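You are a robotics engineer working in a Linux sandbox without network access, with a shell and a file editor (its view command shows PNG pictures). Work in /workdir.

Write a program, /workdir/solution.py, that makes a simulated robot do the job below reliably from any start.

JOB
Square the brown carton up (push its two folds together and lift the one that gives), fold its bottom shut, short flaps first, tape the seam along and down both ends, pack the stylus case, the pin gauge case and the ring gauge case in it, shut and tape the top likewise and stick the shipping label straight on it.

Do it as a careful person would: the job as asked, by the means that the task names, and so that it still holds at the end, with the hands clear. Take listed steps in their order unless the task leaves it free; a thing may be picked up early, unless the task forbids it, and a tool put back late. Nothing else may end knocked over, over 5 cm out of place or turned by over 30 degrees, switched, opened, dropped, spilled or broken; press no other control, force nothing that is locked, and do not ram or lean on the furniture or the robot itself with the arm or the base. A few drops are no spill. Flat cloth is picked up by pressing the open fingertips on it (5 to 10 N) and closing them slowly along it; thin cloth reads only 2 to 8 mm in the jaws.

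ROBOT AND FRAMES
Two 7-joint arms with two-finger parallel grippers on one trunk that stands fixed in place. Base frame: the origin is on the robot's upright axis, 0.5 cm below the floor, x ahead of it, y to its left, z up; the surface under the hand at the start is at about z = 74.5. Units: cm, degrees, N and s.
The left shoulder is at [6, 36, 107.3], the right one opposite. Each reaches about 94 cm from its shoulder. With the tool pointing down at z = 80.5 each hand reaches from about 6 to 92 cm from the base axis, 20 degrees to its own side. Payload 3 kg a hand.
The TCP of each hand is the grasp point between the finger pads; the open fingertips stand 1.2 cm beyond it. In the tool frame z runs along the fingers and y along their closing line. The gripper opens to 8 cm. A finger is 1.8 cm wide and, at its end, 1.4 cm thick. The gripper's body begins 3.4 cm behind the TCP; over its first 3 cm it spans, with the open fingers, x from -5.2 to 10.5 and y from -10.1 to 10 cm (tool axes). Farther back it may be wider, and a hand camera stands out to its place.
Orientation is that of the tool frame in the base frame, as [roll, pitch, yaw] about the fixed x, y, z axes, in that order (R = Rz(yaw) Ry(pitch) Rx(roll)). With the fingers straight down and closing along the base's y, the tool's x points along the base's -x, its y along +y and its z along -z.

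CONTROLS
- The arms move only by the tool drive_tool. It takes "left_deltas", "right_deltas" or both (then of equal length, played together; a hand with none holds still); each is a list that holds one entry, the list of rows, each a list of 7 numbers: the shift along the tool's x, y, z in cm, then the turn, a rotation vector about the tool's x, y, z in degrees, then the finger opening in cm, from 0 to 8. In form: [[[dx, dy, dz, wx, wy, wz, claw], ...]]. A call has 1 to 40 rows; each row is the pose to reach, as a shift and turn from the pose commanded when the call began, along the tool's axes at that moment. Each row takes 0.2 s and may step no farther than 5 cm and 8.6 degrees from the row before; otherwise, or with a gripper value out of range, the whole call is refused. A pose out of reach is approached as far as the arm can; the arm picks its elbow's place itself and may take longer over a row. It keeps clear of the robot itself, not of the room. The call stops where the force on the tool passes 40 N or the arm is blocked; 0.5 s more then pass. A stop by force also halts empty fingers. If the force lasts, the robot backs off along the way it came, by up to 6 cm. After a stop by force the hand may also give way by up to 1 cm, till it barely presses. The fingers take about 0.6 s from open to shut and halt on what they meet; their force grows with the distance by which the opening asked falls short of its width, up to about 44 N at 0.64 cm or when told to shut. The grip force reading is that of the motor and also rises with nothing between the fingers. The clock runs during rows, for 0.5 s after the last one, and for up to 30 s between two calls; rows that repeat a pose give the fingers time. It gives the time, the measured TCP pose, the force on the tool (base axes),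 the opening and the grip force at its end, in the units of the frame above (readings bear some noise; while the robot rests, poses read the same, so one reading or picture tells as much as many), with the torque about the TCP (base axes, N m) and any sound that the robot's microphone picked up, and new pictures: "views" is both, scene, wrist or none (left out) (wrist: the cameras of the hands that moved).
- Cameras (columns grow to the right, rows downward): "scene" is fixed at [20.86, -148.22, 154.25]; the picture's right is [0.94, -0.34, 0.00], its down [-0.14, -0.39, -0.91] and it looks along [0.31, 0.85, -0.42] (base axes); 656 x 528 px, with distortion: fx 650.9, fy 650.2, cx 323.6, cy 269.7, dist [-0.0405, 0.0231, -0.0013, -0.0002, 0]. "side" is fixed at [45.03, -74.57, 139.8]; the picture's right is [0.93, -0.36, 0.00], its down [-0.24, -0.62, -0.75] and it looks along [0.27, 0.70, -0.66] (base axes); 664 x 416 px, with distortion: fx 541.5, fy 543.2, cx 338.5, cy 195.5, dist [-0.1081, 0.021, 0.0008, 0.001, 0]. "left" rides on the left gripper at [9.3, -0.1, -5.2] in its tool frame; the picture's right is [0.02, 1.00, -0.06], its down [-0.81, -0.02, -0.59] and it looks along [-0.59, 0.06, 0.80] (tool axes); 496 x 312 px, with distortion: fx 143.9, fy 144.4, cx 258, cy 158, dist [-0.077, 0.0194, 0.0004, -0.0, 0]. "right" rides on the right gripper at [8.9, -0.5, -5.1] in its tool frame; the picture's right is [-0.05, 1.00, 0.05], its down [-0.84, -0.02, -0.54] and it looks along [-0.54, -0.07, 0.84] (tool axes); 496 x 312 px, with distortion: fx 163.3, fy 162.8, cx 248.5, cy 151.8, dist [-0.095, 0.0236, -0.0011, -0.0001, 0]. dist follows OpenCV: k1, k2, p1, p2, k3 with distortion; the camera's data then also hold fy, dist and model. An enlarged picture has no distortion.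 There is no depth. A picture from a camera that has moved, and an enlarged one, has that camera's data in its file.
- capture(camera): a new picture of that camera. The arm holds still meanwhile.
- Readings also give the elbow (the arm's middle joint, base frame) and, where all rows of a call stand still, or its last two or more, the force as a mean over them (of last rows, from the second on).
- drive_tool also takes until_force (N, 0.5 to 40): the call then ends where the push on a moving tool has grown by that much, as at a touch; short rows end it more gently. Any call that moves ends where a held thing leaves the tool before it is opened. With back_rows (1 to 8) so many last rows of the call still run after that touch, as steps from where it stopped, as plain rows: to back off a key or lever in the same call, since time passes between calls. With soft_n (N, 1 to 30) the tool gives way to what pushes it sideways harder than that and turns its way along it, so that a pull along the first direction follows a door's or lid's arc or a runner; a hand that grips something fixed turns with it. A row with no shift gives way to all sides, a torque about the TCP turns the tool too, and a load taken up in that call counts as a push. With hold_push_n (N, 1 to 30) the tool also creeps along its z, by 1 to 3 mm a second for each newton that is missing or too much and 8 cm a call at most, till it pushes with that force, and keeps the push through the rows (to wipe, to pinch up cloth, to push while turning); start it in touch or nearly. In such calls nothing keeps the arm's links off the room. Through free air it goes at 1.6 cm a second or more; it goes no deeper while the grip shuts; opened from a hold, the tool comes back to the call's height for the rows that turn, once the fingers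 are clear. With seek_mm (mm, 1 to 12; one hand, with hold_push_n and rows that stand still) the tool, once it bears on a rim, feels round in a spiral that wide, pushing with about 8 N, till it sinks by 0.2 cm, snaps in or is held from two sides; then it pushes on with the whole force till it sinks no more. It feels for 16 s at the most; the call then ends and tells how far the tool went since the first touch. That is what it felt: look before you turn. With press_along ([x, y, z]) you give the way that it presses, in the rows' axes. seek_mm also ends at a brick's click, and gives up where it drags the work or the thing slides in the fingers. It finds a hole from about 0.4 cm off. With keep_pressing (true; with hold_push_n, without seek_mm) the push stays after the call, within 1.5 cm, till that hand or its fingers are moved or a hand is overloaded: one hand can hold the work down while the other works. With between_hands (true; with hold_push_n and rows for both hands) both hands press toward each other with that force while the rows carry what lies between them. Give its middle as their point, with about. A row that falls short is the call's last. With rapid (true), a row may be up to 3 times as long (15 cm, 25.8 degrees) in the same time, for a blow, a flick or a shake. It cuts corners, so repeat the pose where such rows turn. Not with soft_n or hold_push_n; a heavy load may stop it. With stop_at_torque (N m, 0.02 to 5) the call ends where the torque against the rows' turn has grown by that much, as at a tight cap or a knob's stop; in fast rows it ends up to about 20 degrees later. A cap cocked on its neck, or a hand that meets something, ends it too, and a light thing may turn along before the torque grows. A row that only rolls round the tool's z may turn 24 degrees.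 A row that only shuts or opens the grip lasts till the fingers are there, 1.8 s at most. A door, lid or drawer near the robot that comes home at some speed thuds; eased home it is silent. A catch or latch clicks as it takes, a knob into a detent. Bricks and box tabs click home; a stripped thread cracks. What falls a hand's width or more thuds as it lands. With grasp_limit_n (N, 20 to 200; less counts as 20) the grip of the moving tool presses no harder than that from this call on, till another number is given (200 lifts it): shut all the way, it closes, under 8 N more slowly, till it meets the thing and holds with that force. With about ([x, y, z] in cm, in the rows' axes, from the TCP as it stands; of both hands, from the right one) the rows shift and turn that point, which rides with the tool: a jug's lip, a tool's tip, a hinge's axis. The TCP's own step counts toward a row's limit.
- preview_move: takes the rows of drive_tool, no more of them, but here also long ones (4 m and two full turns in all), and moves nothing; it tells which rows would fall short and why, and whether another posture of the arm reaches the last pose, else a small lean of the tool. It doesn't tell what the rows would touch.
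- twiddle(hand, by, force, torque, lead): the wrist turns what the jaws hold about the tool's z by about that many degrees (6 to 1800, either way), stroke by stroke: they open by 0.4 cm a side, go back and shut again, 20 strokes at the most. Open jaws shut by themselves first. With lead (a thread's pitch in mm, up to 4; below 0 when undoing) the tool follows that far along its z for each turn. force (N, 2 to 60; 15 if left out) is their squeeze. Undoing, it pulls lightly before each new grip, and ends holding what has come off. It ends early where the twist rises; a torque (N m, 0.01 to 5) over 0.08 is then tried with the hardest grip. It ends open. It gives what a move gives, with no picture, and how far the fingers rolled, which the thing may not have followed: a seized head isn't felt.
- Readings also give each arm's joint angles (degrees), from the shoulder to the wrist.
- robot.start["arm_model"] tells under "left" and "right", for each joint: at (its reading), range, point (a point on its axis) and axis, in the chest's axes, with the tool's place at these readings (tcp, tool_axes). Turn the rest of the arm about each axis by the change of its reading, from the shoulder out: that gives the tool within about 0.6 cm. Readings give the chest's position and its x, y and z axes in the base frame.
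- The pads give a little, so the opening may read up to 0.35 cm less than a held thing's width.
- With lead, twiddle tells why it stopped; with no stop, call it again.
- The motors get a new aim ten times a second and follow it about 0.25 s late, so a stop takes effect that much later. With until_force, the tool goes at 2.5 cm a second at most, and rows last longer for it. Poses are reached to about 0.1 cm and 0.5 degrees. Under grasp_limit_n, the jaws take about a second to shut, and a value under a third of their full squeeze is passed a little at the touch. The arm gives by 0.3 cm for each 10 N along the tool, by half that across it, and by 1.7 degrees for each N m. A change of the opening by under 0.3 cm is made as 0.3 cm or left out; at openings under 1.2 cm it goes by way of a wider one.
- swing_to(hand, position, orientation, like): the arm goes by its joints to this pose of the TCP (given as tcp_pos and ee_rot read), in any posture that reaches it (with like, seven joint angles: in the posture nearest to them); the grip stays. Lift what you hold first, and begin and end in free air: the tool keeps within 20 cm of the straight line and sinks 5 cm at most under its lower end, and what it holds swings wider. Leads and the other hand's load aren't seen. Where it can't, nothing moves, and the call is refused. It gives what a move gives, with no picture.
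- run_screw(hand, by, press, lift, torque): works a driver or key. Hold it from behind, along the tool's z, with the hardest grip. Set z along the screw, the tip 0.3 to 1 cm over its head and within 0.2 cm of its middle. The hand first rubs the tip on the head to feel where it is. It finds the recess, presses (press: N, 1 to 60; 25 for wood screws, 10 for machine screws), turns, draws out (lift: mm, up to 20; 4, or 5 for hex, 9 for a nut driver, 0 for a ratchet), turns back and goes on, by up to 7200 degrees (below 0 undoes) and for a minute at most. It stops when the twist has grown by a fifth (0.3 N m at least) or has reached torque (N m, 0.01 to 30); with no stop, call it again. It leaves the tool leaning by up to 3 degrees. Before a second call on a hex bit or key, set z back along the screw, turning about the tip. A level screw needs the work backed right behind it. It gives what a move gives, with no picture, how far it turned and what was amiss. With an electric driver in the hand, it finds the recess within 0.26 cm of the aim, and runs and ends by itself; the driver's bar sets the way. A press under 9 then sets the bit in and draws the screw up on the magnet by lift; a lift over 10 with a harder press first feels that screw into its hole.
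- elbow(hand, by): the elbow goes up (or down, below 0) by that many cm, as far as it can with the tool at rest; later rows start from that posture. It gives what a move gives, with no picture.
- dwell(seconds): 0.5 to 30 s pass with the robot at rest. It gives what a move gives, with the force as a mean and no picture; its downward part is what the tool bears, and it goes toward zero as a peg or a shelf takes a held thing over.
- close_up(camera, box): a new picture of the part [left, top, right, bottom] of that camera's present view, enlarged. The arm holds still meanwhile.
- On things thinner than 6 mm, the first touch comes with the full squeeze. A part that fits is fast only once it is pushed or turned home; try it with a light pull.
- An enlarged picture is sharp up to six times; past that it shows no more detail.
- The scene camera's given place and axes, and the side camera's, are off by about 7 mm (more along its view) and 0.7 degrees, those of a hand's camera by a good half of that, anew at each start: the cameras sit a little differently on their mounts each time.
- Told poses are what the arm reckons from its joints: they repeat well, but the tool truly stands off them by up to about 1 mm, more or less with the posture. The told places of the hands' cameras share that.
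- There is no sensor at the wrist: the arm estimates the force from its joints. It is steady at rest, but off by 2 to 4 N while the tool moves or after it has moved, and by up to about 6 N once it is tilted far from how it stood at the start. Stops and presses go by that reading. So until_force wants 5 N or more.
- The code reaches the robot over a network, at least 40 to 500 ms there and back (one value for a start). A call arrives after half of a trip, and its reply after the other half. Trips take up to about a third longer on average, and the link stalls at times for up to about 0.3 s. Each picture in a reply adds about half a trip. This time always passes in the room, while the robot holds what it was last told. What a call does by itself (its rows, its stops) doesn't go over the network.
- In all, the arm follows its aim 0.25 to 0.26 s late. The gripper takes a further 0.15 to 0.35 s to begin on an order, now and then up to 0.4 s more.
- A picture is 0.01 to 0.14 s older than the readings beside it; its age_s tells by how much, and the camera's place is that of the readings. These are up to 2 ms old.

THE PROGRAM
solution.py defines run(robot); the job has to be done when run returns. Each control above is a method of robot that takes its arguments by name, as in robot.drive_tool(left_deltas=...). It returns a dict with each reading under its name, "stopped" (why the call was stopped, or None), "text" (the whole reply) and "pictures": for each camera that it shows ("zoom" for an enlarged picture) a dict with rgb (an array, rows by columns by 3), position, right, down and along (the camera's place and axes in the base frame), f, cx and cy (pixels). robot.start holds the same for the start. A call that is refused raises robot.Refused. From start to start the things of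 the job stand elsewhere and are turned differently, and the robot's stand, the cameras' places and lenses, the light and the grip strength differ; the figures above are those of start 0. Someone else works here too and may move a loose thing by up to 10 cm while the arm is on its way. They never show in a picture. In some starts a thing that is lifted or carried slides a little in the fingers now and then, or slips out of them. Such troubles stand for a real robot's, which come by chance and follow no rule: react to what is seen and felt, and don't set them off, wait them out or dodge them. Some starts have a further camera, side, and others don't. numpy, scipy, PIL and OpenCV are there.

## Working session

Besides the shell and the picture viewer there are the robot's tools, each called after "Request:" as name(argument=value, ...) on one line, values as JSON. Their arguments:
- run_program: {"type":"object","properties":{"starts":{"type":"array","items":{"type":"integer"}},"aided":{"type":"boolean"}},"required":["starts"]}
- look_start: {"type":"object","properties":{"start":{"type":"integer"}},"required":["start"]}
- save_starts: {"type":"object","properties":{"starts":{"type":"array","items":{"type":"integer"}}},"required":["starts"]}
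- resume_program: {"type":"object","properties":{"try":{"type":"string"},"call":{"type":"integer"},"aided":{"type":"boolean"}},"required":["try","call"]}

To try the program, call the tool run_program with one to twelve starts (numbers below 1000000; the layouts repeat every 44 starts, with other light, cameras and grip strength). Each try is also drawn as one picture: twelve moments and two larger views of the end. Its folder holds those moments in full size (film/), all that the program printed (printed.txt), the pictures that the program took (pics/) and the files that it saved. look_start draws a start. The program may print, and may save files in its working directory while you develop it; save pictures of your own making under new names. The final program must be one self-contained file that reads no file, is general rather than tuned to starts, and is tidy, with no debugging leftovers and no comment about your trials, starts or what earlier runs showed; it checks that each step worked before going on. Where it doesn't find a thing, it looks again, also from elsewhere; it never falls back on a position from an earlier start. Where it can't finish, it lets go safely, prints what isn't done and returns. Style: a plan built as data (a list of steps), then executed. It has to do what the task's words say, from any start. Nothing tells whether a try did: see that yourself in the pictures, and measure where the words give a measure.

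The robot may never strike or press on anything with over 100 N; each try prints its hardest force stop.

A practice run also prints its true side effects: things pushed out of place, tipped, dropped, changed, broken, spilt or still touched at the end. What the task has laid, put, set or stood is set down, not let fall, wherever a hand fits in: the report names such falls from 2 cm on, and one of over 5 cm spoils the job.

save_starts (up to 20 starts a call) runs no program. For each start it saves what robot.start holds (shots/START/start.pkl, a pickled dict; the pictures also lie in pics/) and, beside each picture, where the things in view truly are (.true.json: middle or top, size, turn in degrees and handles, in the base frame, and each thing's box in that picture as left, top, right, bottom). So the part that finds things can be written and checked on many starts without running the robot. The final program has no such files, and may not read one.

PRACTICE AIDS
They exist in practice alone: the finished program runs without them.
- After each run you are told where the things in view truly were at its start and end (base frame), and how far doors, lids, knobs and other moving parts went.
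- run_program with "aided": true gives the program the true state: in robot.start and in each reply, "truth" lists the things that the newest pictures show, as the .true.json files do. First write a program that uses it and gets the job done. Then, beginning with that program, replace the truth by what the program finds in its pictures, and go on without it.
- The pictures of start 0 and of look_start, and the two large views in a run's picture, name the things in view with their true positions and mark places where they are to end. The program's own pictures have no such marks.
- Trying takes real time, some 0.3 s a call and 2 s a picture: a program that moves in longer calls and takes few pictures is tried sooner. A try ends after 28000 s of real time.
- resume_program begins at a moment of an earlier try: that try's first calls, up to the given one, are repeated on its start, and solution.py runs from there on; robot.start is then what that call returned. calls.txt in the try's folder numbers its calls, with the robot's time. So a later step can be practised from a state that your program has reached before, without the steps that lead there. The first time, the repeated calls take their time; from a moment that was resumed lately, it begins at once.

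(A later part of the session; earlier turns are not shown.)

```bash
cd /workdir && cat src/60_job.py
```

```text
# ---------------------------------------------------------------- looking, travelling and carrying

def twist(hand, T):
    """By how many degrees a pose turns the wrist farther than is easy."""
    arm = bearing(T[:3, 3] - SHOULDER[hand])
    return max(abs(wrap(SIDE[hand] * (bearing(np.cross(T[:3, 1], Z)) - arm) + 30)) - 110, 0)


def underway(A, B, share):
    """A pose between two others that never turns the hand through facing backward."""
    a, b = (cv2.Rodrigues(T[:3, :3] @ down(0).T)[0] for T in (A, B))
    return pose(A[:3, 3] + share * (B[:3, 3] - A[:3, 3]), cv2.Rodrigues(a + share * (b - a))[0] @ down(0))


def likely(name, known, matches, scale=50):
    """Matches of a thing, marked down by how far they are from where it was."""
    return [(score - min(change(name, known, values) / scale, .25), values) for score, values in matches]


class Load(namedtuple('Load', 'name grasp values')):
    """A thing in a hand, with the hand's pose in the thing's frame and the values with which it lay."""

    def bodies(self):
        return [apply(inverse(self.grasp), body) for body in KINDS[self.name].bulk(np.r_[0, 0, 0, 0, self.values[4:]])]


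class Worker:
    """Knows the bench and the carton, and moves the hands and the things about between them."""

    def __init__(self, robot):
        self.rig = Rig(robot)
        self.bench = self.size = self.carton = None
        self.state, self.rim = 'flat', 0
        self.held, self.lost, self.gun_home = {}, [], None

    def shape(self, state):
        return flat_carton if state == 'flat' else open_carton(self.size, self.rim, state == 'lying')

    def bodies(self):
        return self.shape(self.state)(self.carton)

    def frame(self, yaw=None):
        """The carton's frame; of its two likes the one that points nearest to a yaw."""
        if yaw is not None:
            self.carton[2] = yaw + wrap(self.carton[2] - yaw, 180)
        return frame_of(self.carton)

    def way_to(self, hand, station):
        """A way for a hand and its load over the top of everything on the bench."""
        ceiling = max(np.concatenate(self.bodies())[:, 2].max(), self.carton[3] + 8) + 3 + 2.5 * (hand in self.held)
        start, (goal, opening) = self.rig.aim[hand], station
        points = np.concatenate([hand_points(8)] + (self.held[hand].bodies() if hand in self.held else []))

        def raised(T, longest):
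            return within(hand, shifted(T, max(ceiling - apply(T, points)[:, 2].min(), 0) * Z), longest)
        A, B = raised(start, 69), raised(goal, 69)
        return [A] + [(raised(underway(A, B, k / 4), 66), opening) for k in (1, 2, 3)] + [B, goal]

    def travel(self, goals):
        """Take hands to their stations. An arm that can't follow in a line, or gets wound up, goes by its joints."""
        rig, pace = self.rig, (14, 30) if self.held else (20, 42)
        ways = {hand: self.way_to(hand, goal) for hand, goal in goals.items() if max(apart(rig.aim[hand], goal[0])) > .5}

        def unwind(hand):
            high = within(hand, shifted(ways[hand][-2], 13 * Z), 64)
            with suppress(OutOfReach):
                rig.move({hand: within(hand, shifted(rig.aim[hand], (high - rig.aim[hand])[2, 3] * Z), 69)}, *pace)
            rig.swing(hand, high)
        try:
            if ways:
                rig.move(ways, *pace)
            hands = [hand for hand in ways if rig.winding(hand)[0] > 125]
            for hand in hands:
                with suppress(Refusal):
                    unwind(hand)
        except OutOfReach:
            hands = sorted(ways, key=lambda hand: -goals[hand][0][2, 3])
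            for hand in hands:
                self.travel({hand: goals[hand]}) if len(hands) > 1 else unwind(hand)
        for hand in hands:
            if max(apart(rig.aim[hand], goals[hand][0])) > .5:
                rig.move({hand: [(ways[hand][-2], goals[hand][1]), ways[hand][-1]]}, *pace)
        if any(np.linalg.norm(rig.force(hand)) > 20 for hand in ways):
            raise Failed('a hand has met something on its way')

    def lookout(self, hand, aside=0):
        """Where a hand waits and watches the carton."""
        x, y, _, z = self.carton[:4]
        place = [max(x - 18, 38), y + SIDE[hand] * (28 + aside), z + 40]
        return pose(place, rot(Z, -35 * SIDE[hand]) @ rot(Y, -16) @ down(0)), 0

    def reach(self, hand, goal, opening, route=()):
        """Take one hand to a pose, while the other keeps out of its way and clear of a route of the carton."""
        other = OTHER[hand]
        across = [goal[1, 3]] + [frame[1, 3] + 6 * SIDE[other] for frame in route]
        aside = max(0, *(SIDE[other] * (y - self.carton[1]) + 4 for y in across))
        self.travel({hand: (goal, opening), other: self.lookout(other, aside)})

    def rest(self):
        self.travel({hand: self.lookout(hand) for hand in HANDS})
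        for hand in HANDS:
            if self.rig.winding(hand).max() > 75:
                self.rig.swing(hand, self.rig.aim[hand])

    def watch(self, slack=(0, 0, 0), states=()):
        """Step back and see how the carton and the things stand now.

        Slack is for the carton's corners and flaps, and states are others that it may have got into."""
        def match(state):
            _, start = search(self.shape(state), self.carton, 'card', views, 12 + 8 * attempt, range(-36, 37, 6), cell=1)
            return *fit(self.shape(state), start, (3, 3, 15, 0, *slack), 'card', views, (3, 2, 1.4, 1, .6, .4)), state
        for attempt in range(2):
            self.rest()
            if attempt:
                self.rig.move({hand: shifted(self.rig.aim[hand], [-3, 4 * SIDE[hand], 7]) for hand in HANDS})
            views = [self.rig.look(hand) for hand in HANDS]
            support, values, state = strongest(map(match, (self.state, *states)))
            self.report('carton', support, values, self.shape(state), views)
            if support > .5 - .13 * attempt:
                self.carton, self.state = values, state
                return self.review(views)
        raise Failed('the carton does not stand as it should')

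    def report(self, *_):
        pass

    def without(self, views, name):
        """The views with the carton and all things but one left out."""
        things = self.bench.things
        others = self.bodies() + self.bench.bulk(set(things) - {name, FEEDER}) + KINDS[FEEDER].shape(things[FEEDER])
        return [view.without(others) for view in views]

    def review(self, views):
        """Follow the loose things that are no longer where they were."""
        for name in set(self.bench.things) - {FEEDER}:
            kind, values = KINDS[name], self.bench.things[name]
            clear = [view for view in self.without(views, name) if view.read(view.clear, skin(kind.shape(values))).mean() > .9]
            if clear:
                here, there = (find_near(kind, values, clear, radius) for radius in (1, 13))
                if there[0] > max(here[0] + .15, .45):
                    self.bench.things[name] = there[1]
                    self.report(name + ' moved', *there, kind.shape, clear)

    def sight(self, hand, name):
        """Look at a thing from a hand near it, and tell how far it is from lying as it did."""
        kind, known = KINDS[name], self.bench.things[name]
        view, = self.without([self.rig.look(hand)], name)
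        matches = [find_near(kind, known, [view], 2), *find_fallen(kind, known, [view.without(self.bench.leaflet)], 16)]
        score, values = self.identify(name, likely(name, known, matches), [hand])
        if score < 1:
            self.seek(name)
            return np.inf
        values[2] = known[2] + wrap(values[2] - known[2], symmetry_of(kind, values))
        self.bench.things[name] = values
        return change(name, known, values)

    def seek(self, name):
        """Search the whole bench for a thing, and tell whether it is clearly seen."""
        kind, known, views = KINDS[name], self.bench.things[name], self.without(self.overview(), name)
        matches = find_anywhere(kind, views, self.carton, True) + find_fallen(kind, known, views, 26)
        score, self.bench.things[name] = self.identify(name, likely(name, known, matches, 300), hidden=self.bodies())
        return score > 1.1

    def overview(self):
        """Pictures of the whole bench from both hands, the near part first."""
        views = []
        for pitch in (-8, 18):
            stations = {hand: (pose([38, 24 * SIDE[hand] - 4, 119], rot(Z, yaw) @ rot(Y, -pitch) @ down(0)), 0)
                        for hand, yaw in ((LEFT, -20), (RIGHT, 0))}
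            self.rig.move(stations) if views or self.carton is None else self.travel(stations)
            views += [self.rig.look(hand) for hand in HANDS]
        return views

    def identify(self, name, matches, hands=HANDS, hidden=()):
        """Pick a thing out of its matches: the best ones are refined in enlarged pictures, which add to their scores."""
        def examine(score, values):
            self.report(name, score, values, kind.shape, [])
            colour = kind.colours[int(values[5])]
            views = [self.rig.look(hand, np.concatenate(kind.shape(values))).without(hidden) for hand in hands]
            support, values = strongest(fit(kind.shape, start, [1, 1, 10, 0, .05], colour, views, (1, .6, .4, .3))
                                        for start in (values, search(kind.shape, values, colour, views, 3, range(-12, 13, 4))[1]))
            self.report(name, support, values, kind.shape, views)
            return score + support, values
        kind, matches = KINDS[name], sorted(matches, key=lambda match: -match[0])
        rivals = [(score, values) for k, (score, values) in enumerate(matches)
                  if score > matches[0][0] - .25 and all(change(name, better, values) > 2 for _, better in matches[:k])]
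        best = strongest(examine(*rival) for rival in rivals[:5])
        self.report(name + ' found', *best, None, [])
        return best

    # ------------------------------------------------------------ loose things

    def others(self, name):
        return self.bench.leaflet + self.bodies() + self.bench.bulk(set(self.bench.things) - {name})

    def hindrance(self, hand, tools, opening, name):
        """What speaks against each of some poses of a hand at a thing."""
        tools, bodies = np.array(tools), self.others(name)
        wrists = tools[:, None, :3, 3] - 20.7 * tools[:, None, :3, 2]
        forearms = wrists + np.linspace(.1, .4, 8)[:, None] * (SHOULDER[hand] + 11 * Z - wrists) - 9 * Z
        points = np.concatenate([spread(tools, hand_points(opening)), forearms], 1)
        return (30 * self.bench.crowding(bodies, points, (0, 1, 2)) ** 3 + 30 * (points[..., 2].min(1) < self.bench.z + .2)
                + strain(hand, tools[:, None], 27, 67) ** 3 / 2 + np.array([twist(hand, T) for T in tools]) / 4)

    def grasps(self, name, by=(0, 0)):
        """Ways to take a thing, shifted or not, as (cost, hand, grasp in its frame, opening), the best first."""
        values = self.bench.things[name] + [*by, 0, 0, 0, 0]
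        if name == GUN:
            tool = frame_of(values)[None] @ gun_grasp()
            cost = self.hindrance(RIGHT, tool, 6, name)[0] + 6 * strain(RIGHT, tool, 0, 66) + 99 * values[5]
            return [(cost, RIGHT, gun_grasp(), 6)]
        length, width, height = measures(name, values)
        forms = list(product(range(0, 360, symmetry_of(KINDS[name], values)), range(-45, 21, 5), (0, -12, 12), (-.22, 0, .22)))
        grasps = [level(0, 0, height - .45 + abs(roll) / 30, yaw) @ pose(share * length * X, rot(X, roll) @ rot(Y, -pitch) @ down(0))
                  for yaw, pitch, roll, share in forms]
        awkward = np.array([abs(pitch) / 20 + abs(roll) / 4 + 3 * (share + .22) for _, pitch, roll, share in forms])
        found = []
        for hand, opening in product(HANDS, (min(width + 3, 8), width + 1.4)):
            costs = self.hindrance(hand, frame_of(values) @ grasps, opening, name) + awkward + (opening < width + 2)
            found += [(cost + (hand == RIGHT), hand, grasp, opening) for cost, grasp in zip(costs, grasps)]
        return sorted(found, key=lambda way: way[0])

    def take(self, name):
        """Pick a thing up. Gives the hand."""
        rig = self.rig
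        for hand, load in self.held.items():
            if load.name == name:
                return hand
        for _ in range(8):
            cost, hand, grasp, opening = self.grasps(name)[0]
            if cost > 11:
                self.free_up(name)
                continue
            goal = frame_of(self.bench.things[name]) @ grasp
            self.reach(hand, within(hand, shifted(goal @ pose(-4 * Z), (11 if name == GUN else 5) * Z), 69), 8)
            if self.sight(hand, name) > 1.5:
                continue
            values = self.bench.things[name]
            goal = frame_of(values) @ grasp
            rig.move({hand: [(goal @ pose(-4 * Z), opening)] * 3}, 8)
            if not rig.move({hand: goal}, 6, until_force=12):
                widths = np.array([measures(name, np.r_[values[:5], over])[1] for over in (0, 1)])
                if abs(rig.clasp(hand, measures(name, values)[1]) / widths - 1).min() < .22:
                    self.held[hand] = Load(name, grasp, self.bench.things.pop(name))
                    if name == GUN and self.gun_home is None:
                        self.gun_home = values
                    rig.move({hand: shifted(goal @ pose(-2 * Z), 4 * Z)}, 8)
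                    return hand
                rig.grip(hand, opening)
            rig.move({hand: goal @ pose(-5 * Z)})
        raise Failed(f'the {name} could not be picked up')

    def set_down(self, hand, values):
        """Put what a hand holds on the bench."""
        rig, (name, grasp, _) = self.rig, self.held[hand]
        if grasp[0, 2] > .9:
            values = self.lay_over()
        else:
            goal = frame_of(values) @ grasp
            self.reach(hand, shifted(goal, 3 * Z), 0)
            rig.move({hand: shifted(goal, -.15 * Z)}, 2.5, until_force=8)
        rig.grip(hand, min(rig.opening(hand) + 3, 8))
        del self.held[hand]
        self.bench.things[name] = values.copy()
        rig.move({hand: rig.aim[hand] @ pose(-6 * Z)})

    def butt_hold(self, by=(0, 0)):
        """The best way to take the gun, shifted or not, by its handle's end."""
        values = self.bench.things[GUN] + [*by, 0, 0, 0, 0]
        forms = np.array(list(product((0, 180), range(-35, 36, 5), range(-24, 25, 6) if self.gun_home is None else [0])))
        holds = [pose(BUTT + abs(roll) / 30 * Z, rot(X, roll) @ rot(Y, -pitch) @ down(back + 180 * values[5]))
                 for back, pitch, roll in forms]
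        tools = frame_of(values) @ holds
        costs = (self.hindrance(RIGHT, tools, 6, GUN) + abs(forms) @ [.03, .03, .15]
                 + 30 * self.bench.crowding(KINDS[GUN].bulk(values)[1:], spread(tools, hand_points(6)), (1,)))
        return costs.min(), RIGHT, holds[costs.argmin()], 6

    def far_holds(self, name):
        """Ways to drag a thing: with the shut fingertips on its top, or the gun by its handle's end."""
        values = self.bench.things[name]
        length, width, height = measures(name, values)
        frame, tops = frame_of(values), [(3 * abs(share), [share * (length - width), 0, height]) for share in (0, -.4, .4)]
        if name == GUN:
            tops = [(10, [*KINDS[GUN].bulk(np.r_[0, 0, 0, 0, values[4:]])[1].mean(0)[:2] * [.95, .7], 5.8])]
            yield self.butt_hold()
        for hand, (cost, top) in product(HANDS, tops):
            point = apply(frame, top)
            yaw = bearing(point - SHOULDER[hand])
            forms = list(product((0, -30, 30, -60, 60, 90), range(-10, 41, 5)))
            tools = [touching(rot(Z, yaw - SIDE[hand] * turn) @ rot(Y, -pitch) @ down(0), point, -Z) for turn, pitch in forms]
            costs = self.hindrance(hand, tools, 0, name) + np.abs(forms).sum(1) / 30 + cost
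            yield costs.min(), hand, inverse(frame) @ tools[costs.argmin()], 0

    def free_up(self, name):
        """Bring a thing that no hand can pick up to where one can."""
        values, fallen = self.bench.things[name], name == GUN and self.gun_home is not None
        _, hand, hold, opening = min(self.far_holds(name), key=lambda way: way[0])
        above = shifted(frame_of(values) @ hold @ pose(-5 * Z), (14 if name == GUN else 6) * Z)
        if fallen:
            above = eyeing(apply(frame_of(values), 8 * X), bearing(values[[0, 1, 3]] - SHOULDER[hand]), 15, 38)
        self.reach(hand, within(hand, above, 69 - 3 * fallen), 8)
        if self.sight(hand, name) > 1.5 + fallen:
            return
        if values[5] in (ROLL_UP, ROLL_DOWN):
            self.tip_gun(hand)
        elif fallen and opening:
            self.right_gun(hold)
        else:
            self.draw_near(name, hand, hold, opening)

    def tip_gun(self, hand):
        """Push the gun that stands on edge over onto its plate."""
        values = self.bench.things[GUN]
        frame, over = frame_of(values), Y if values[5] == ROLL_UP else -Y
        way = [pose(apply(frame, [11.5, 0, 9.7] + by * over), down(wrap(values[2], 180))) for by in (-7, 7)]
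        self.reach(hand, way[0], 0)
        self.rig.move({hand: [way[1], shifted(way[1], 6 * Z)]}, 5)
        values[:2], values[5] = apply(frame, 7 * over)[:2], UPRIGHT

    def right_gun(self, hold):
        """Lift the fallen gun by its handle's end, so that it swings down in a light grip, and lay it back right side up."""
        rig, values = self.rig, self.bench.things[GUN]
        goal, yaw = frame_of(values) @ hold, bearing(np.cross(hold[:3, 1], Z))
        self.reach(RIGHT, goal @ pose(-4 * Z), 6)
        if rig.move({RIGHT: goal}, 6, until_force=12) or rig.clasp(RIGHT, measures(GUN, values)[1], grasp_limit_n=20) < 1:
            raise Failed('the tape gun is not between the fingers')
        hanging = pose(BUTT, rot(Y, -90) @ down(yaw + 180 * values[5]))
        self.held[RIGHT] = Load(GUN, hanging, self.bench.things.pop(GUN))
        rig.move({RIGHT: [within(RIGHT, frame_of(values) @ pose([along, 0, up], down(yaw)), 65) for along, up in ((0, 18), (9, 32))]}, 8)
        self.set_down(RIGHT, self.gun_home)

    def lay_over(self):
        """Stand the hanging gun on its head on a free spot and lower its handle, in a grip that keeps it from rolling.

        Gives the values with which it comes to lie."""
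        rig, bench, turn = self.rig, self.bench, rot(Y, 90) @ self.held[RIGHT].grasp[:3, :3]
        spots = np.array([upright_at(*spot, bench.z) for spot in product(range(42, 72, 4), range(-72, -20, 4), range(-60, 121, 20))])
        frames = np.array([frame_of(values) for values in spots])
        points = spread(frames, np.concatenate(GUN_PARTS) * [1, 1, 0])
        costs = (sum(self.hindrance(RIGHT, frames @ T, 6, GUN) for T in (pose([24.5, 0, 32], turn), pose(BUTT, turn), gun_grasp()))
                 + 20 * bench.crowding(self.others(GUN), points, (2, 5, 9)) + bench.clutter[cells(points)].sum(1)
                 + bench.overhang(points - 12 * bench.edge[0]) + np.linalg.norm((spots - self.gun_home)[:, :3] / [20, 20, 60], axis=1))
        head = frames[costs.argmin()] @ pose(24.5 * X)
        self.reach(RIGHT, head @ pose(32 * Z, turn), 0)
        rig.shift(RIGHT, -5 * Z, 1, until_force=5, grasp_limit_n=200)
        length = rig.tool(RIGHT)[2, 3] - bench.z
        rig.move({RIGHT: [head @ pose(rot(Y, slope) @ [-length, 0, BUTT[2]], turn) for slope in range(85, -1, -5)]}, 7)
        return spots[costs.argmin()]

    def draw_near(self, name, hand, hold, opening):
        """Drag a thing to where it is easier to take, which is mostly toward the robot."""
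        rig, bench, values = self.rig, self.bench, self.bench.things[name]
        goal, fallen = frame_of(values) @ hold, name == GUN and not opening
        turns, lengths = (range(-180, 180, 20), (8, 14, 22)) if fallen else (range(-80, 81, 20), [14 if opening else 9])
        points = np.r_[lowest(skin(KINDS[name].bulk(values))), sweep([(goal, 0)])]

        def cost(by):
            ways = self.grasps(name, by[:2])[:1] + ([self.butt_hold(by[:2])] if fallen else [])
            return (min(15, *(way[0] for way in ways)) / 10 + bench.overhang(points + by) / 10
                    + bench.crowding(self.others(name), np.linspace(points, points + by, 6)[1:], (0, 0, 1, 3)).sum()
                    + strain(hand, shifted(goal, by)[None], 24, 67) / 3
                    + np.linalg.norm(values[:2] + by[:2] - (self.gun_home if fallen else SHOULDER[hand])[:2]) / 100)
        pull = min((-length * heading(bearing(goal[:3, 3] - SHOULDER[hand]) + turn) for turn, length in product(turns, lengths)), key=cost)
        if fallen:
            self.reach(hand, shifted(goal, 4 * Z), 0)
        if opening:
            rig.move({hand: [(goal @ pose(-4 * Z), opening), goal]}, 6)
            rig.clasp(hand, measures(name, values)[1])
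        else:
            rig.move({hand: [(shifted(goal, 2 * Z), 0)] * 3}, 7)
            rig.shift(hand, -3 * Z, .7, until_force=6)
            rig.shift(hand, (-.2 - .15 * fallen) * Z)
        rig.shift(hand, pull, 5)
        rig.grip(hand, opening)
        rig.shift(hand, 4 * Z)
        values[:2] += pull[:2]

    def set_aside(self, name, swept):
        """Put a case down where the work doesn't sweep."""
        hand = self.take(name)
        start = self.held[hand].values
        places, room = self.bench.free_places(swept, self.bodies() + self.bench.bulk(self.bench.cases()))
        costs = np.linalg.norm(places - [52, 26 * SIDE[hand], self.bench.z], axis=1) / 8 - room
        options = [(costs[k], np.r_[places[k, :2], start[2] + turn, start[3:]])
                   for k in np.argsort(costs)[:60] for turn in range(-90, 91, 30)] + [(20, start)]
        tools = [frame_of(values) @ self.held[hand].grasp for _, values in options]
        costs = (self.hindrance(hand, tools, 8, name) + [cost for cost, _ in options]
                 + [abs(bearing(np.cross(T[:3, 1], Z))) / 60 for T in tools])
        self.set_down(hand, options[costs.argmin()][1])

    # ------------------------------------------------------------ the carton's place

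    def settle(self, needs, slack=(0, 0, 0)):
        """Bring the carton to a spot with room for the next stage, setting aside cases that are in the way."""
        flat = self.state == 'flat'
        for _ in range(8):
            start = self.carton[:3].copy()
            goal, swept = self.bench.spot(needs, start, 360 if flat else 180)
            there = np.allclose(goal, start)
            self.report('spot', self.bench.cost, goal, None, [])
            if not there:
                footing = lowest(apply(inverse(self.frame()), skin(self.bodies()))) * [1, 1, 0]
                route, crossed = self.bench.route(start, goal, footing)
                swept = np.r_[swept, crossed]
            cases = self.bench.in_the_way(swept)
            if cases:
                self.set_aside(min(cases, key=lambda name: self.grasps(name)[0][0]), swept)
            elif there:
                return
            else:
                (self.drag if flat or self.carton[6] > 75 else self.lead)(route)
                self.carton[:3] = goal
            self.watch(slack)
        raise Failed('no room could be made for the carton')

    def best_hold(self, holds, route):
        """The hand and the hold on the carton that follow a route most easily."""
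        def cost(choice):
            hand, hold = choice
            tools = np.array([self.frame()] + route) @ hold
            return (self.hindrance(hand, tools, 8, None).max() + strain(hand, tools, 27, 55) / 10
                    + max(abs(bearing(np.cross(T[:3, 1], Z))) for T in tools) / 90)
        return min(product(HANDS, holds), key=cost)

    def drag(self, route):
        """Slide the flat or the shut carton along, with the open fingertips pressed on its middle.

        It only follows a turn while it slides, so it is turned in small circles."""
        rig, top = self.rig, (self.rim or .8 + .035 * self.size.width) + FINGERTIP
        hand, hold = self.best_hold([pose(top * Z, down(yaw)) for yaw in range(0, 360, 20)], route)
        self.reach(hand, shifted(self.frame() @ hold, 1.5 * Z), 8, route)
        rig.move({hand: shifted(self.frame() @ hold, -.45 * Z)}, 2)
        frames = [blend(A, B, share) for A, B in zip([self.frame()] + route, route)
                  for share in np.linspace(0, 1, int(apart(A, B)[1] / 2.5) + 2)[1:]]
        frames = [shifted(frame, heading(22 * apart(self.frame(), frame)[1]) - X) for frame in frames] + route[-1:]
        rig.move({hand: [shifted(frame @ hold, -.45 * Z) for frame in frames]}, 7, 25)
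        rig.shift(hand, 4 * Z)

    def lead(self, route):
        """Slide the standing carton along by one of its long flaps."""
        rig, size = self.rig, self.size
        aside = (size.width / 2 + .2) * sin(self.carton[4]) - (size.flap - 1.2) * sin(self.carton[6])
        holds = [pose([0, side * aside, self.rim + size.flap - 1.2], down(yaw)) for side in (1, -1) for yaw in (0, 180)]
        hand, hold = self.best_hold(holds, route)
        self.reach(hand, shifted(self.frame() @ hold, 4 * Z), 4, route)
        rig.move({hand: self.frame() @ hold}, 6)
        if not .15 < rig.grip(hand, 0) < .9:
            raise Failed('the flap is not between the fingers')
        rig.move({hand: [shifted(frame @ hold, .5 * Z) for frame in [self.frame()] + route] + [route[-1] @ hold]}, 7, 25)
        rig.grip(hand, 4)
        rig.shift(hand, 5 * Z)
```

```bash
cd /workdir && cat src/70_steps.py src/90_plan.py
```

```text
# ---------------------------------------------------------------- the steps

CREASING = 5  # seconds for which a crease is held, so that it sets
WORK = block(range(30, 79), range(-40, 17), (0,))  # where both arms can work on the carton


class Packer(Worker):
    """The steps of the plan. Each starts from what it sees and raises Failed unless it has worked."""

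    def measure_carton(self):
        """Find the flat carton, feel the bench's height through it and true up both cameras on it."""
        rig = self.rig
        views = self.overview()
        for view in views[:2]:
            view.balance(block(range(40, 85), range(-70, 20), (74.5,)))
        self.carton = read_slots(views, find_flat_carton(views[:2]))
        middle = self.carton[[0, 1, 3]]
        self.reach(RIGHT, pose(middle + 5 * Z, down(wrap(self.carton[2], 180))), 8)
        if not rig.shift(RIGHT, -6 * Z, 1.5, until_force=7):
            raise Failed('the carton was not felt')
        rig.shift(RIGHT, -.3 * Z)
        self.carton[3] = rig.tool(RIGHT)[2, 3] - FINGERTIP - .8 - .035 * self.carton[6]
        rig.shift(RIGHT, 4 * Z)
        close = []
        for hand, (turn, distance) in product((RIGHT, LEFT), ((-1, 27), (0, 21), (1, 39))):
            yaw = bearing(middle - SHOULDER[hand]) + 36 * turn
            self.reach(hand, within(hand, eyeing(middle + 8 * turn * heading(yaw + 90), yaw, 30, distance), 64), 8)
            close.append(rig.look(hand, middle + .8 * (np.concatenate(self.bodies()) - middle)))
        for pictures in (views + close, close):
            support, self.carton = calibrate(pictures, self.carton)
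            self.carton = read_slots(close, self.carton)
        self.report('carton', support, self.carton, flat_carton, close)
        if support < .8 or np.linalg.norm(self.carton[:2] - middle[:2]) > 4:
            raise Failed('the pictures of the carton disagree')
        length, breadth, width = self.carton[4:]
        self.size = Size(length - width, width, breadth - width - .15)

    def survey_bench(self):
        """Find the tools, the cases, the leaflet and the bench's edge."""
        views, z, things = self.overview(), self.carton[3], {}
        views = [view.without(self.bodies()) for view in views]
        edge = find_edge(views[:2], self.carton)
        for name, kind in KINDS.items():
            score, things[name] = self.identify(name, find_anywhere(kind, views, self.carton))
            if score < .85:
                raise Failed(f'the {name} is not to be seen')
            views = [view.without((kind.shape if name == FEEDER else kind.bulk)(things[name])) for view in views]
        self.bench = Bench(z, edge, find_leaflet(views[2:], z), find_clutter(views, z), things)

    def clear_bench(self):
        """Park the cases beside the work, the easiest first, while no standing carton is in the arms' way."""
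        for _ in CASES:
            costs = {name: self.grasps(name)[0][0] for name in CASES}
            cases = [name for name in CASES if costs[name] > 4 or name in self.bench.in_the_way(WORK + self.bench.z * Z)]
            if cases:
                self.set_aside(min(cases, key=costs.get), WORK + self.bench.z * Z)

    def square_up(self):
        """Push the two folds together, lift the one that gives and bend the carton past square."""
        rig, size = self.rig, self.size
        self.watch()
        if self.state != 'flat':
            return
        self.settle(needs_to_open(size))
        frame = self.frame()
        e = frame[:3, 0]

        def both(stations, speed, **options):
            return rig.move(placed(frame, dict(zip(HANDS, map(list, zip(*stations))))), speed, **options)

        def squeezing(by, lift):
            return stop_fold(size, by + .2), lift_fold(size, 2, (.2 - by) * X + lift * Z)
        self.travel(placed(frame, {hand: moved(station, 3 * Z) for hand, station in zip(HANDS, squeezing(-1.2, 0))}))
        both([squeezing(-1.2, .05)], 5)
        lift = .1 + rig.aim[RIGHT][2, 3] - rig.tool(RIGHT)[2, 3]
        by, push = 0, 0
        while push < 5:
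            by += .15
            if by > 1.3:
                raise Failed('the folds are not felt')
            both([squeezing(by, lift)], 2)
            push = (rig.force(RIGHT) - rig.force(LEFT)) @ e / 2
        both([squeezing(by + .05, 2)], 2)
        both([squeezing(by + .7, 2)], .7)
        arc = [(stop_fold(size, np.interp(corner, (12, 40, 64), (by + .9, by + .2, .1)), corner),
                lift_fold(size, corner, -np.interp(corner, (12, 30, 76), (by + .3, .3, .1)) * (X * cos(corner) + Z * sin(corner))))
               for corner in range(12, 77, 4)]
        if both(arc[:9], 5, until_force=14):
            raise Failed('the fold does not give')
        both(arc[9:], 3)
        press = .6
        for _ in range(2):
            rig.move({RIGHT: placed(frame, lift_fold(size, 77, -press * Z))}, 2)
            press += np.clip((16 - rig.force(RIGHT)[2]) * .035, -.4, .4)
        if rig.force(RIGHT)[2] < 7:
            raise Failed('the carton has not risen')
        both([(stop_fold(size, (77 - corner) / 8, 76), lift_fold(size, corner, -press * Z)) for corner in range(78, 91, 4)], 3)
        rig.move({LEFT: placed(frame, [moved(stop_fold(size, -5, 76), 2 * Z), moved(stop_fold(size, -13), 16 * Z)])})
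        corners = [*range(90, 131, 5), 131, 131, *range(130, 54, -5)]
        depths = [press - .25 * ramp(c, 110, 120) for c in corners[:11]] + [np.interp(c, (75, 95), (.1, press - .25)) for c in corners[11:]]
        bending = [placed(frame, lift_fold(size, corner, -depth * Z)) for corner, depth in zip(corners, depths)]
        rig.move({RIGHT: bending[:11]}, 7)
        rig.move({RIGHT: bending[11:]}, 7)
        rig.shift(RIGHT, 2 * e + 3 * Z)
        self.state, self.rim = 'lying', size.flap + size.height
        self.carton = np.r_[apply(frame, (cos(57) - 1) * size.width / 2 * X)[:2], self.carton[2:4], 57, 0, 0]
        self.watch((20, 0, 0))

    def stand_up(self):
        """Stand the carton on its top flaps, by one of its bottom flaps."""
        rig, size, frame, corner = self.rig, self.size, self.frame(), self.carton[4]
        if self.state == 'standing':
            return self.watch()
        pinch = frame @ raise_tube(size, corner, 90, 0)
        self.travel({RIGHT: (pinch @ pose(-4 * Z), 3.5)})
        rig.move({RIGHT: pinch}, 6)
        if not .15 < rig.grip(RIGHT, 0) < .9:
            raise Failed('the flap is not between the fingers')
        rig.move({RIGHT: [frame @ raise_tube(size, np.interp(tilt, (0, 90), (66, corner)), tilt, 3.5)
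                          for tilt in range(90, -1, -10)]}, 8, 25)
        rig.move({RIGHT: frame @ raise_tube(size, 66, 0, -.3)}, 1.5, until_force=5)
        rig.grip(RIGHT, 3.5)
        rig.shift(RIGHT, 5 * Z)
        self.state, self.carton[4] = 'standing', 66
        self.watch((20, 0, 0))

    def fold_shorts(self):
        """Crease both short flaps at once, which also pulls the carton square."""
        rig, size, rim = self.rig, self.size, self.rim
        self.settle(needs_for_shorts(size, rim), (10, 0, 0))
        frame = self.frame(90)

        def both(*steps):
            return placed(frame, {hand: [push_short(size, rim, hand, *step) for step in steps] for hand in HANDS})
        self.travel({hand: way[0] for hand, way in both((0, 4.5)).items()})
        rig.move(both((0, 1.2), (0, 0)), 2.5)
        idle = rig.force(LEFT) + rig.force(RIGHT)
        rig.move(both(*((bend, 0) for bend in range(8, 117, 9))), 2.5)
        rig.wait(CREASING)
        resistance = (rig.force(LEFT) + rig.force(RIGHT) - idle)[2]
        rig.move(both(*((bend, 0) for bend in (100, 85, 70, 55))), 2.5)
        rig.move({hand: shifted(rig.aim[hand], SIDE[hand] * 4 * frame[:3, 0] + 3 * Z) for hand in HANDS}, 8)
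        self.carton[4:6] = 88, 62 if rim > size.height + 1 else 55
        self.watch((5, 0, 0))
        if resistance < 6 or self.carton[4] < 82:
            raise Failed('the short flaps are not folded')

    def fold_longs(self):
        """Crease both long flaps. Each would jam on the short ones if the other hand didn't keep those down at first."""
        rig, size, rim = self.rig, self.size, self.rim
        self.settle(needs_to_seal(size, rim, gun_grasp()), (5, 0, 0))
        frame, upright = self.frame(15), min(self.carton[6], 0)

        def riding(hand, bends, off=None):
            return placed(frame, [ride_long(size, rim, hand, bend, off) for bend in bends])
        holding = placed(frame, hold_shorts(size, rim, self.carton[5]))
        self.travel({LEFT: moved(holding[0], 2 * Z), RIGHT: riding(RIGHT, [upright], 1.5)[0]})
        rig.move({RIGHT: riding(RIGHT, [upright], -.55)}, 3)
        rig.move({LEFT: holding}, 2.5)
        for hand, leaving in ((RIGHT, moved(holding[-1], 11 * Z)), (LEFT, riding(RIGHT, [35], 2))):
            if hand == LEFT:
                self.travel({LEFT: riding(LEFT, [upright], 1.5)[0]})
            rig.move({hand: riding(hand, np.linspace(upright, 38, 5))}, 3)
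            if np.linalg.norm(rig.force(hand)) > 19:
                raise Failed('a short flap blocks the long one')
            rig.move({OTHER[hand]: leaving}, 10)
            self.travel({OTHER[hand]: self.lookout(OTHER[hand])})
            rig.move({hand: riding(hand, range(40, 91, 10))}, 3, 20)
            rig.wait(CREASING)
            rig.move({hand: riding(hand, (80, 70, 60, 50), 0)}, 6)
        rig.move({LEFT: riding(LEFT, [35], 2)}, 10)
        self.carton[4:] = 88, 85, 33
        self.watch((3, 0, 20))
        if self.carton[6] < 18:
            raise Failed('the long flaps have not stayed down')

    def raise_gun(self):
        """Hold the tape gun upright beside the carton and see how it sits in the fingers."""
        rig = self.rig
        self.take(GUN)
        rig.shift(RIGHT, 8 * (Z - X), 10)
        self.travel({RIGHT: placed(self.frame(15), show_gun(self.size, self.rim))})
        tool = rig.tool(RIGHT)

        def shape(values):
            return [apply(tool @ inverse(gun_grasp(*values)), part) for part in GUN_PARTS]
        points = np.concatenate(shape(()))
        self.travel({LEFT: (within(LEFT, eyeing(points.mean(0), self.carton[2] - 45, 60, 31), 66), 8)})
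        rig.look(LEFT)
        views = [rig.look(LEFT, points)]
        support, values = strongest(fit(shape, (along, 2.6, droop), (2, .6, 8), 'black', views, (2, 1.4, 1, .6, .4))
                                    for along, droop in product((5, 3), (2, 8, 13, 18)))
        self.report('grasp', support, values, shape, views)
        if support < .4:
            raise Failed('the tape gun is not seen in the fingers')
        self.held[RIGHT] = self.held[RIGHT]._replace(grasp=gun_grasp(*values))
        return gun_grasp(*values)

    def tape_seam(self):
        """Hold the long flaps shut and run the tape up the far end, along the seam and down the near end."""
        rig, size, rim = self.rig, self.size, self.rim
        grasp = self.raise_gun()
        frame = self.frame(15)
        seam = frame[:3, 0]
        course, shutting = tape_course(size, rim), placed(frame, hold_longs(size, rim, min(self.carton[6], 60)))

        def roll(part, pressed=0, speed=2.5, spin=25):
            rig.move({RIGHT: [moved(placed(frame, roll_tape(grasp, *station)), pressed) for station in course[part]]}, speed, spin)

        def roll_end(part, inward):
            """Roll over an end wall, harder each time until the tape is heard to run."""
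            pressed = rig.press(RIGHT, inward, 5.5, .4, 'rip')
            for more in (.5, 1, 1.4):
                rig.sounds()
                roll(part, pressed + more * inward)
                heard = rig.sounds()
                if 'rip' in heard:
                    return pressed + more * inward, heard
            raise Failed('the tape does not stick')
        self.travel({LEFT: moved(shutting[0], 2 * Z)})
        rig.move({LEFT: shutting}, 2.5)
        rig.call('elbow', hand=LEFT, by=12)
        rig.press(LEFT, -Z, 5)
        roll('start', speed=8)
        roll_end('up', -seam)
        roll('onto')
        pressed = rig.press(RIGHT, -Z, 9)
        if 'snap' in rig.sounds():
            raise Failed('the tape has parted at the far end')
        rig.move({LEFT: placed(frame, [moved(hold_longs(size, rim)[-1], by) for by in ([-1, .5, .7], [-4, 16, 2])]
                               + [moved(steady(size, rim), by) for by in ([0, 8, 6], Z, 0)])}, 10)
        rig.press(LEFT, -Z, 18, .25)
        roll('along', pressed, 4)
        roll('round')
        unrolling = rig.sounds()
        pressed, heard = roll_end('down', seam)
        roll('cut', pressed, spin=12)
        roll('off', speed=6)
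        self.carton[4:] = 90, 90, 88
        rig.move({LEFT: placed(frame, moved(steady(size, rim), [0, 2, 5]))}, 6)
        if unrolling.count('rip') < 3 or 'snap' in unrolling or 'snap' not in heard + rig.sounds():
            raise Failed('the tape has not run from end to end')

    def return_gun(self):
        """Lay the tape gun where it lay."""
        self.set_down(self.take(GUN), self.gun_home)
        self.watch((0, 0, 15))

    def turn_over(self):
        """Take the carton between both hands and roll it onto its taped bottom."""
        rig, size, frame = self.rig, self.size, self.frame(15)
        if self.rim < size.height + 1:
            return self.watch()
        diagonal = bearing(np.add(size, .8))
        turn = 90 - diagonal - self.carton[2]

        def both(*steps):
            return placed(frame, {hand: [roll_over(size, hand, *step) for step in steps] for hand in HANDS})
        self.travel({hand: way[0] for hand, way in both((0, 0, 0, 3.5)).items()})
        idle = rig.squeeze()
        for off in (-.3, -.45, -.6, -.75, -.9):
            rig.move(both((0, 0, 0, off)), 2)
            if rig.squeeze() - idle > 5.5:
                break
        else:
            raise Failed('the carton is not between the hands')
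        rig.move(both(*((share * turn, 0, 10, off) for share in np.linspace(0, 1, 8)),
                      *((turn, roll, 10, off) for roll in range(10, 181, 10)), (turn, 180, 2, off)), 6, 25)
        rig.move(both((turn, 180, 0, off)), 2.5)
        rig.move({hand: [(rig.aim[hand], 6)] * 3 + [way[0][0]] for hand, way in both((turn, 180, 0, 3.5)).items()}, 4)
        self.rim, self.carton[2], self.carton[4:] = size.height + .2, 90 + diagonal, (90, 0, 0)
        self.watch()

    def bend_top(self, station, long, there, back):
        """Take both hands through their stations on two facing top flaps, hold them and let them go."""
        def both(steps):
            return placed(self.frame(135), {hand: [station(self.size, hand, long, *step) for step in steps] for hand in HANDS})
        self.travel({hand: way[0] for hand, way in both(there).items()})
        self.rig.move(both(there), 6)
        self.rig.wait(CREASING)
        self.rig.move(both(back), 6)

    def spread_top(self):
        """Bend the top flaps wide open, so that a hand gets deep enough to set the cases down."""
        self.settle(needs_to_pack(self.size))
        for long in (0, 1):
            self.bend_top(spread_flap, long, [(0, 1.5), *((flare, 0) for flare in range(0, 141, 10))], [(125, 0), (110, 0), (90, .5), (70, 1)])
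        self.carton[5:] = -75
        self.watch((0, 15, 15))
        if self.carton[5:].max() > -55:
            raise Failed('the top flaps have not stayed open')

    def pack(self, name):
        """Lower a case into the carton until it or the hand touches."""
        rig = self.rig
        if name not in self.bench.things:
            return self.watch((0, 10, 10))
        hand = self.take(name)
        goals = self.frame(135) @ list(berths(self.size, *self.held[hand]))
        goal = min(goals, key=lambda T: twist(hand, T) + strain(hand, shifted(T, 12 * Z)[None], 27, 55))
        self.reach(hand, shifted(goal, 9 * Z), 0)
        rig.move({hand: shifted(goal, -.4 * Z)}, 2.5, until_force=7)
        self.report('berth', rig.tool(hand)[2, 3] - goal[2, 3], (rig.tool(hand) @ inverse(self.held[hand].grasp))[2] - [0, 0, 0, self.bench.z + FLOOR], None, [])
        if rig.tool(hand)[2, 3] > goal[2, 3] + 3.5:
            raise Failed(f'the {name} does not go in')
        rig.grip(hand, rig.opening(hand) + .9)
        del self.held[hand]
        rig.shift(hand, 7 * Z, 6)
        self.watch((0, 10, 10))

    def lies_inside(self, name):
        """Tell whether a case is seen to lie in the open carton."""
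        floor = self.carton[[0, 1, 3]] + FLOOR * Z
        self.reach(RIGHT, within(RIGHT, eyeing(floor, bearing(floor - SHOULDER[RIGHT]), 6, 32), 66), 8)
        matches = find_fallen(KINDS[name], upright_at(*floor[:2], 0, floor[2]), [self.rig.look(RIGHT)], 8)
        return self.identify(name, matches, [RIGHT])[0] > .75

    def gather_top(self):
        """Bend the top flaps upright again, the long ones first, since upright short ones would block them."""
        for long in (1, 0):
            self.bend_top(gather_flap, long, [(78, 2), *((flare, 0) for flare in np.linspace(78, -17, 12))], [(5, 1.5)])
            self.carton[5 + long] = -1
        self.watch((0, 15, 15))
        if abs(self.carton[5:]).max() > 20:
            raise Failed('the top flaps do not stand upright')

    def find_label(self, values, radius):
        """See the label lie near a place."""
        middle = values[[0, 1, 3]]
        self.reach(LEFT, within(LEFT, eyeing(middle, bearing(middle - SHOULDER[LEFT]), 34, 25), 66), 8)
        score, values = find_near(LABEL, values, [self.rig.look(LEFT)], radius)
        views = [self.rig.look(LEFT, np.concatenate(LABEL.shape(values)))]
        support, values = fit(LABEL.shape, upright_at(*values[:4]), [1, 1, 10], 'white', views, (.8, .5, .3))
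        self.report('shipping label', score, values, LABEL.shape, views)
        self.report('shipping label', support, values, LABEL.shape, [])
        if min(score, support) < .5:
            raise Failed('the label is not to be seen')
        values[2] = wrap(values[2], 180)
        return values

    def fetch_label(self):
        """Pinch the end of the label that stands out from the feeder and draw it off."""
        rig, feeder = self.rig, self.bench.things[FEEDER]
        label, carton = self.find_label(upright_at(*feeder[:3], feeder[3] + FEEDER_TOP), 12), self.carton.copy()
        self.settle(needs_to_label(self.size, frame_of(label)))
        if (self.carton != carton).any():
            label = self.find_label(label, 12)
        way = list(frame_of(label) @ peel_label((-4, 1), (-3.5, -1.3), (-.4, -1.3), (0, 0), (-.6, 1.5), (-2.5, 6), (-2.5, 11)))
        self.reach(LEFT, way[0], 2.5)
        rig.move({LEFT: way[1:4]}, 3)
        rig.grip(LEFT, 0)
        rig.move({LEFT: way[4:]}, 3)
        views = [rig.look(LEFT)]
        self.report('left on feeder', *find_near(LABEL, label, views, 2), LABEL.shape, views)
        if find_near(LABEL, label, views, 2)[0] > .55:
            raise Failed('the label has stayed on the feeder')

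    def stick_label(self):
        """Lay the label on the carton. It clings to the fingers, so the right hand holds it down while they let go."""
        rig, frame = self.rig, self.frame(0) @ label_place(self.size)
        laying = placed(frame, lay_label())
        self.reach(LEFT, *laying[0])
        rig.move({LEFT: laying}, 3)
        pinning = placed(frame, [moved(pin_label(), by) for by in ([2, -12, 3], 1.5 * Z, 0)])
        self.travel({RIGHT: pinning[0]})
        rig.move({RIGHT: pinning}, 6)
        rig.press(RIGHT, -Z, 10)
        rig.grip(LEFT, 1.5)
        rig.move({LEFT: [rig.aim[LEFT] @ pose(-Z), shifted(rig.aim[LEFT], Z - 6 * frame[:3, 0])]}, 1.5)
        rig.move({RIGHT: pinning[1::-1]}, 8)

    def smooth_label(self):
        """Press the label on from end to end, and see that it lies straight."""
        frame = self.frame(0) @ label_place(self.size)
        dabs = [frame @ pose([along, 0, FINGERTIP + up], down(0)) for along in (4, 0, -4) for up in (1, *[-.4] * 6, 1)]
        self.reach(LEFT, dabs[0], 2.5)
        self.rig.move({LEFT: dabs}, 3)
        meant = upright_at(*frame[:2, 3], self.carton[2], frame[2, 3])
        if (abs(self.find_label(meant, 5) - meant)[:3] > [2.5, 2.5, 6]).any():
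            raise Failed('the label does not lie straight')

    def recover(self):
        """After a mishap: note where a load has slipped out, back away, put down what is still held and look."""
        rig = self.rig
        rig.wait(1)
        for hand in [hand for hand in self.held if rig.opening(hand) < 1]:
            name, grasp, values = self.held.pop(hand)
            frame = rig.tool(hand) @ inverse(grasp)
            self.bench.things[name] = np.r_[frame[:2, 3], bearing(np.cross(frame[:3, 1], Z)), values[3:]]
            self.lost.append(name)
        with suppress(Failed):
            rig.move({hand: (rig.aim[hand], 0 if hand in self.held else max(rig.claw[hand], 3)) for hand in HANDS}, grasp_limit_n=200)
        with suppress(OutOfReach):
            rig.move({hand: shifted(rig.aim[hand] @ pose(-3 * Z * (hand not in self.held)), 2 * Z) for hand in HANDS}, 5)
        for hand, (name, _, values) in list(self.held.items()):
            self.set_down(hand, self.gun_home if name == GUN else values)
        if self.bench:
            self.watch(10 * (self.carton[4:] != 0) * [1, 0, 1] * (self.state != 'flat'), ['standing'] * (self.state == 'lying'))
        while self.lost:
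            name = self.lost.pop()
            over = self.carton[5] < -30 and np.linalg.norm(self.bench.things[name][:2] - self.carton[:2]) < self.size.length
            if not self.seek(name) and over and self.lies_inside(name):
                del self.bench.things[name]


# ---------------------------------------------------------------- the plan

Step = namedtuple('Step', 'what action arguments needed', defaults=[(), True])
PLAN = [
    Step('measure the flat carton', Packer.measure_carton),
    Step('survey the bench', Packer.survey_bench),
    Step('clear room for the work', Packer.clear_bench, needed=False),
    Step('square the carton up', Packer.square_up),
    Step('stand it bottom up', Packer.stand_up),
    Step('fold the short bottom flaps', Packer.fold_shorts),
    Step('fold the long bottom flaps', Packer.fold_longs),
    Step('tape the bottom', Packer.tape_seam),
    Step('put the tape gun back', Packer.return_gun),
    Step('turn the carton over', Packer.turn_over),
    Step('spread the top flaps', Packer.spread_top),
    Step('pack the stylus case', Packer.pack, (STYLI,)),
    Step('pack the pin gauge case', Packer.pack, (PINS,)),
    Step('pack the ring gauge case', Packer.pack, (RING,)),
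    Step('raise the top flaps', Packer.gather_top),
    Step('fold the short top flaps', Packer.fold_shorts),
    Step('fold the long top flaps', Packer.fold_longs),
    Step('tape the top', Packer.tape_seam),
    Step('put the tape gun back', Packer.return_gun, needed=False),
    Step('peel the label off the feeder', Packer.fetch_label),
    Step('stick the label on', Packer.stick_label),
    Step('press the label down', Packer.smooth_label),
    Step('take the hands clear', Packer.rest),
]
ATTEMPTS = 6
MISHAPS = Failed, ValueError, LookupError, ArithmeticError, cv2.error


def attempt(what, action, *arguments):
    """Do something, and tell whether it worked."""
    try:
        action(*arguments)
    except MISHAPS as failure:
        print(f'Could not {what}: {failure}.')
        return False
    return True


def carry_out(packer, step):
    """Try a step until it works, stepping back after each failure, and tell whether it did."""
    for _ in range(ATTEMPTS):
        if attempt(step.what, step.action, packer, *step.arguments):
            return True
        if not any(attempt('step back', packer.recover) for _ in range(3)):
            break
    return False


def run(robot):
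    packer = Packer(robot)
    for done, step in enumerate(PLAN):
        if not carry_out(packer, step) and step.needed:
            print('Not done: ' + '; '.join(left.what for left in PLAN[done:]) + '.')
            return
```

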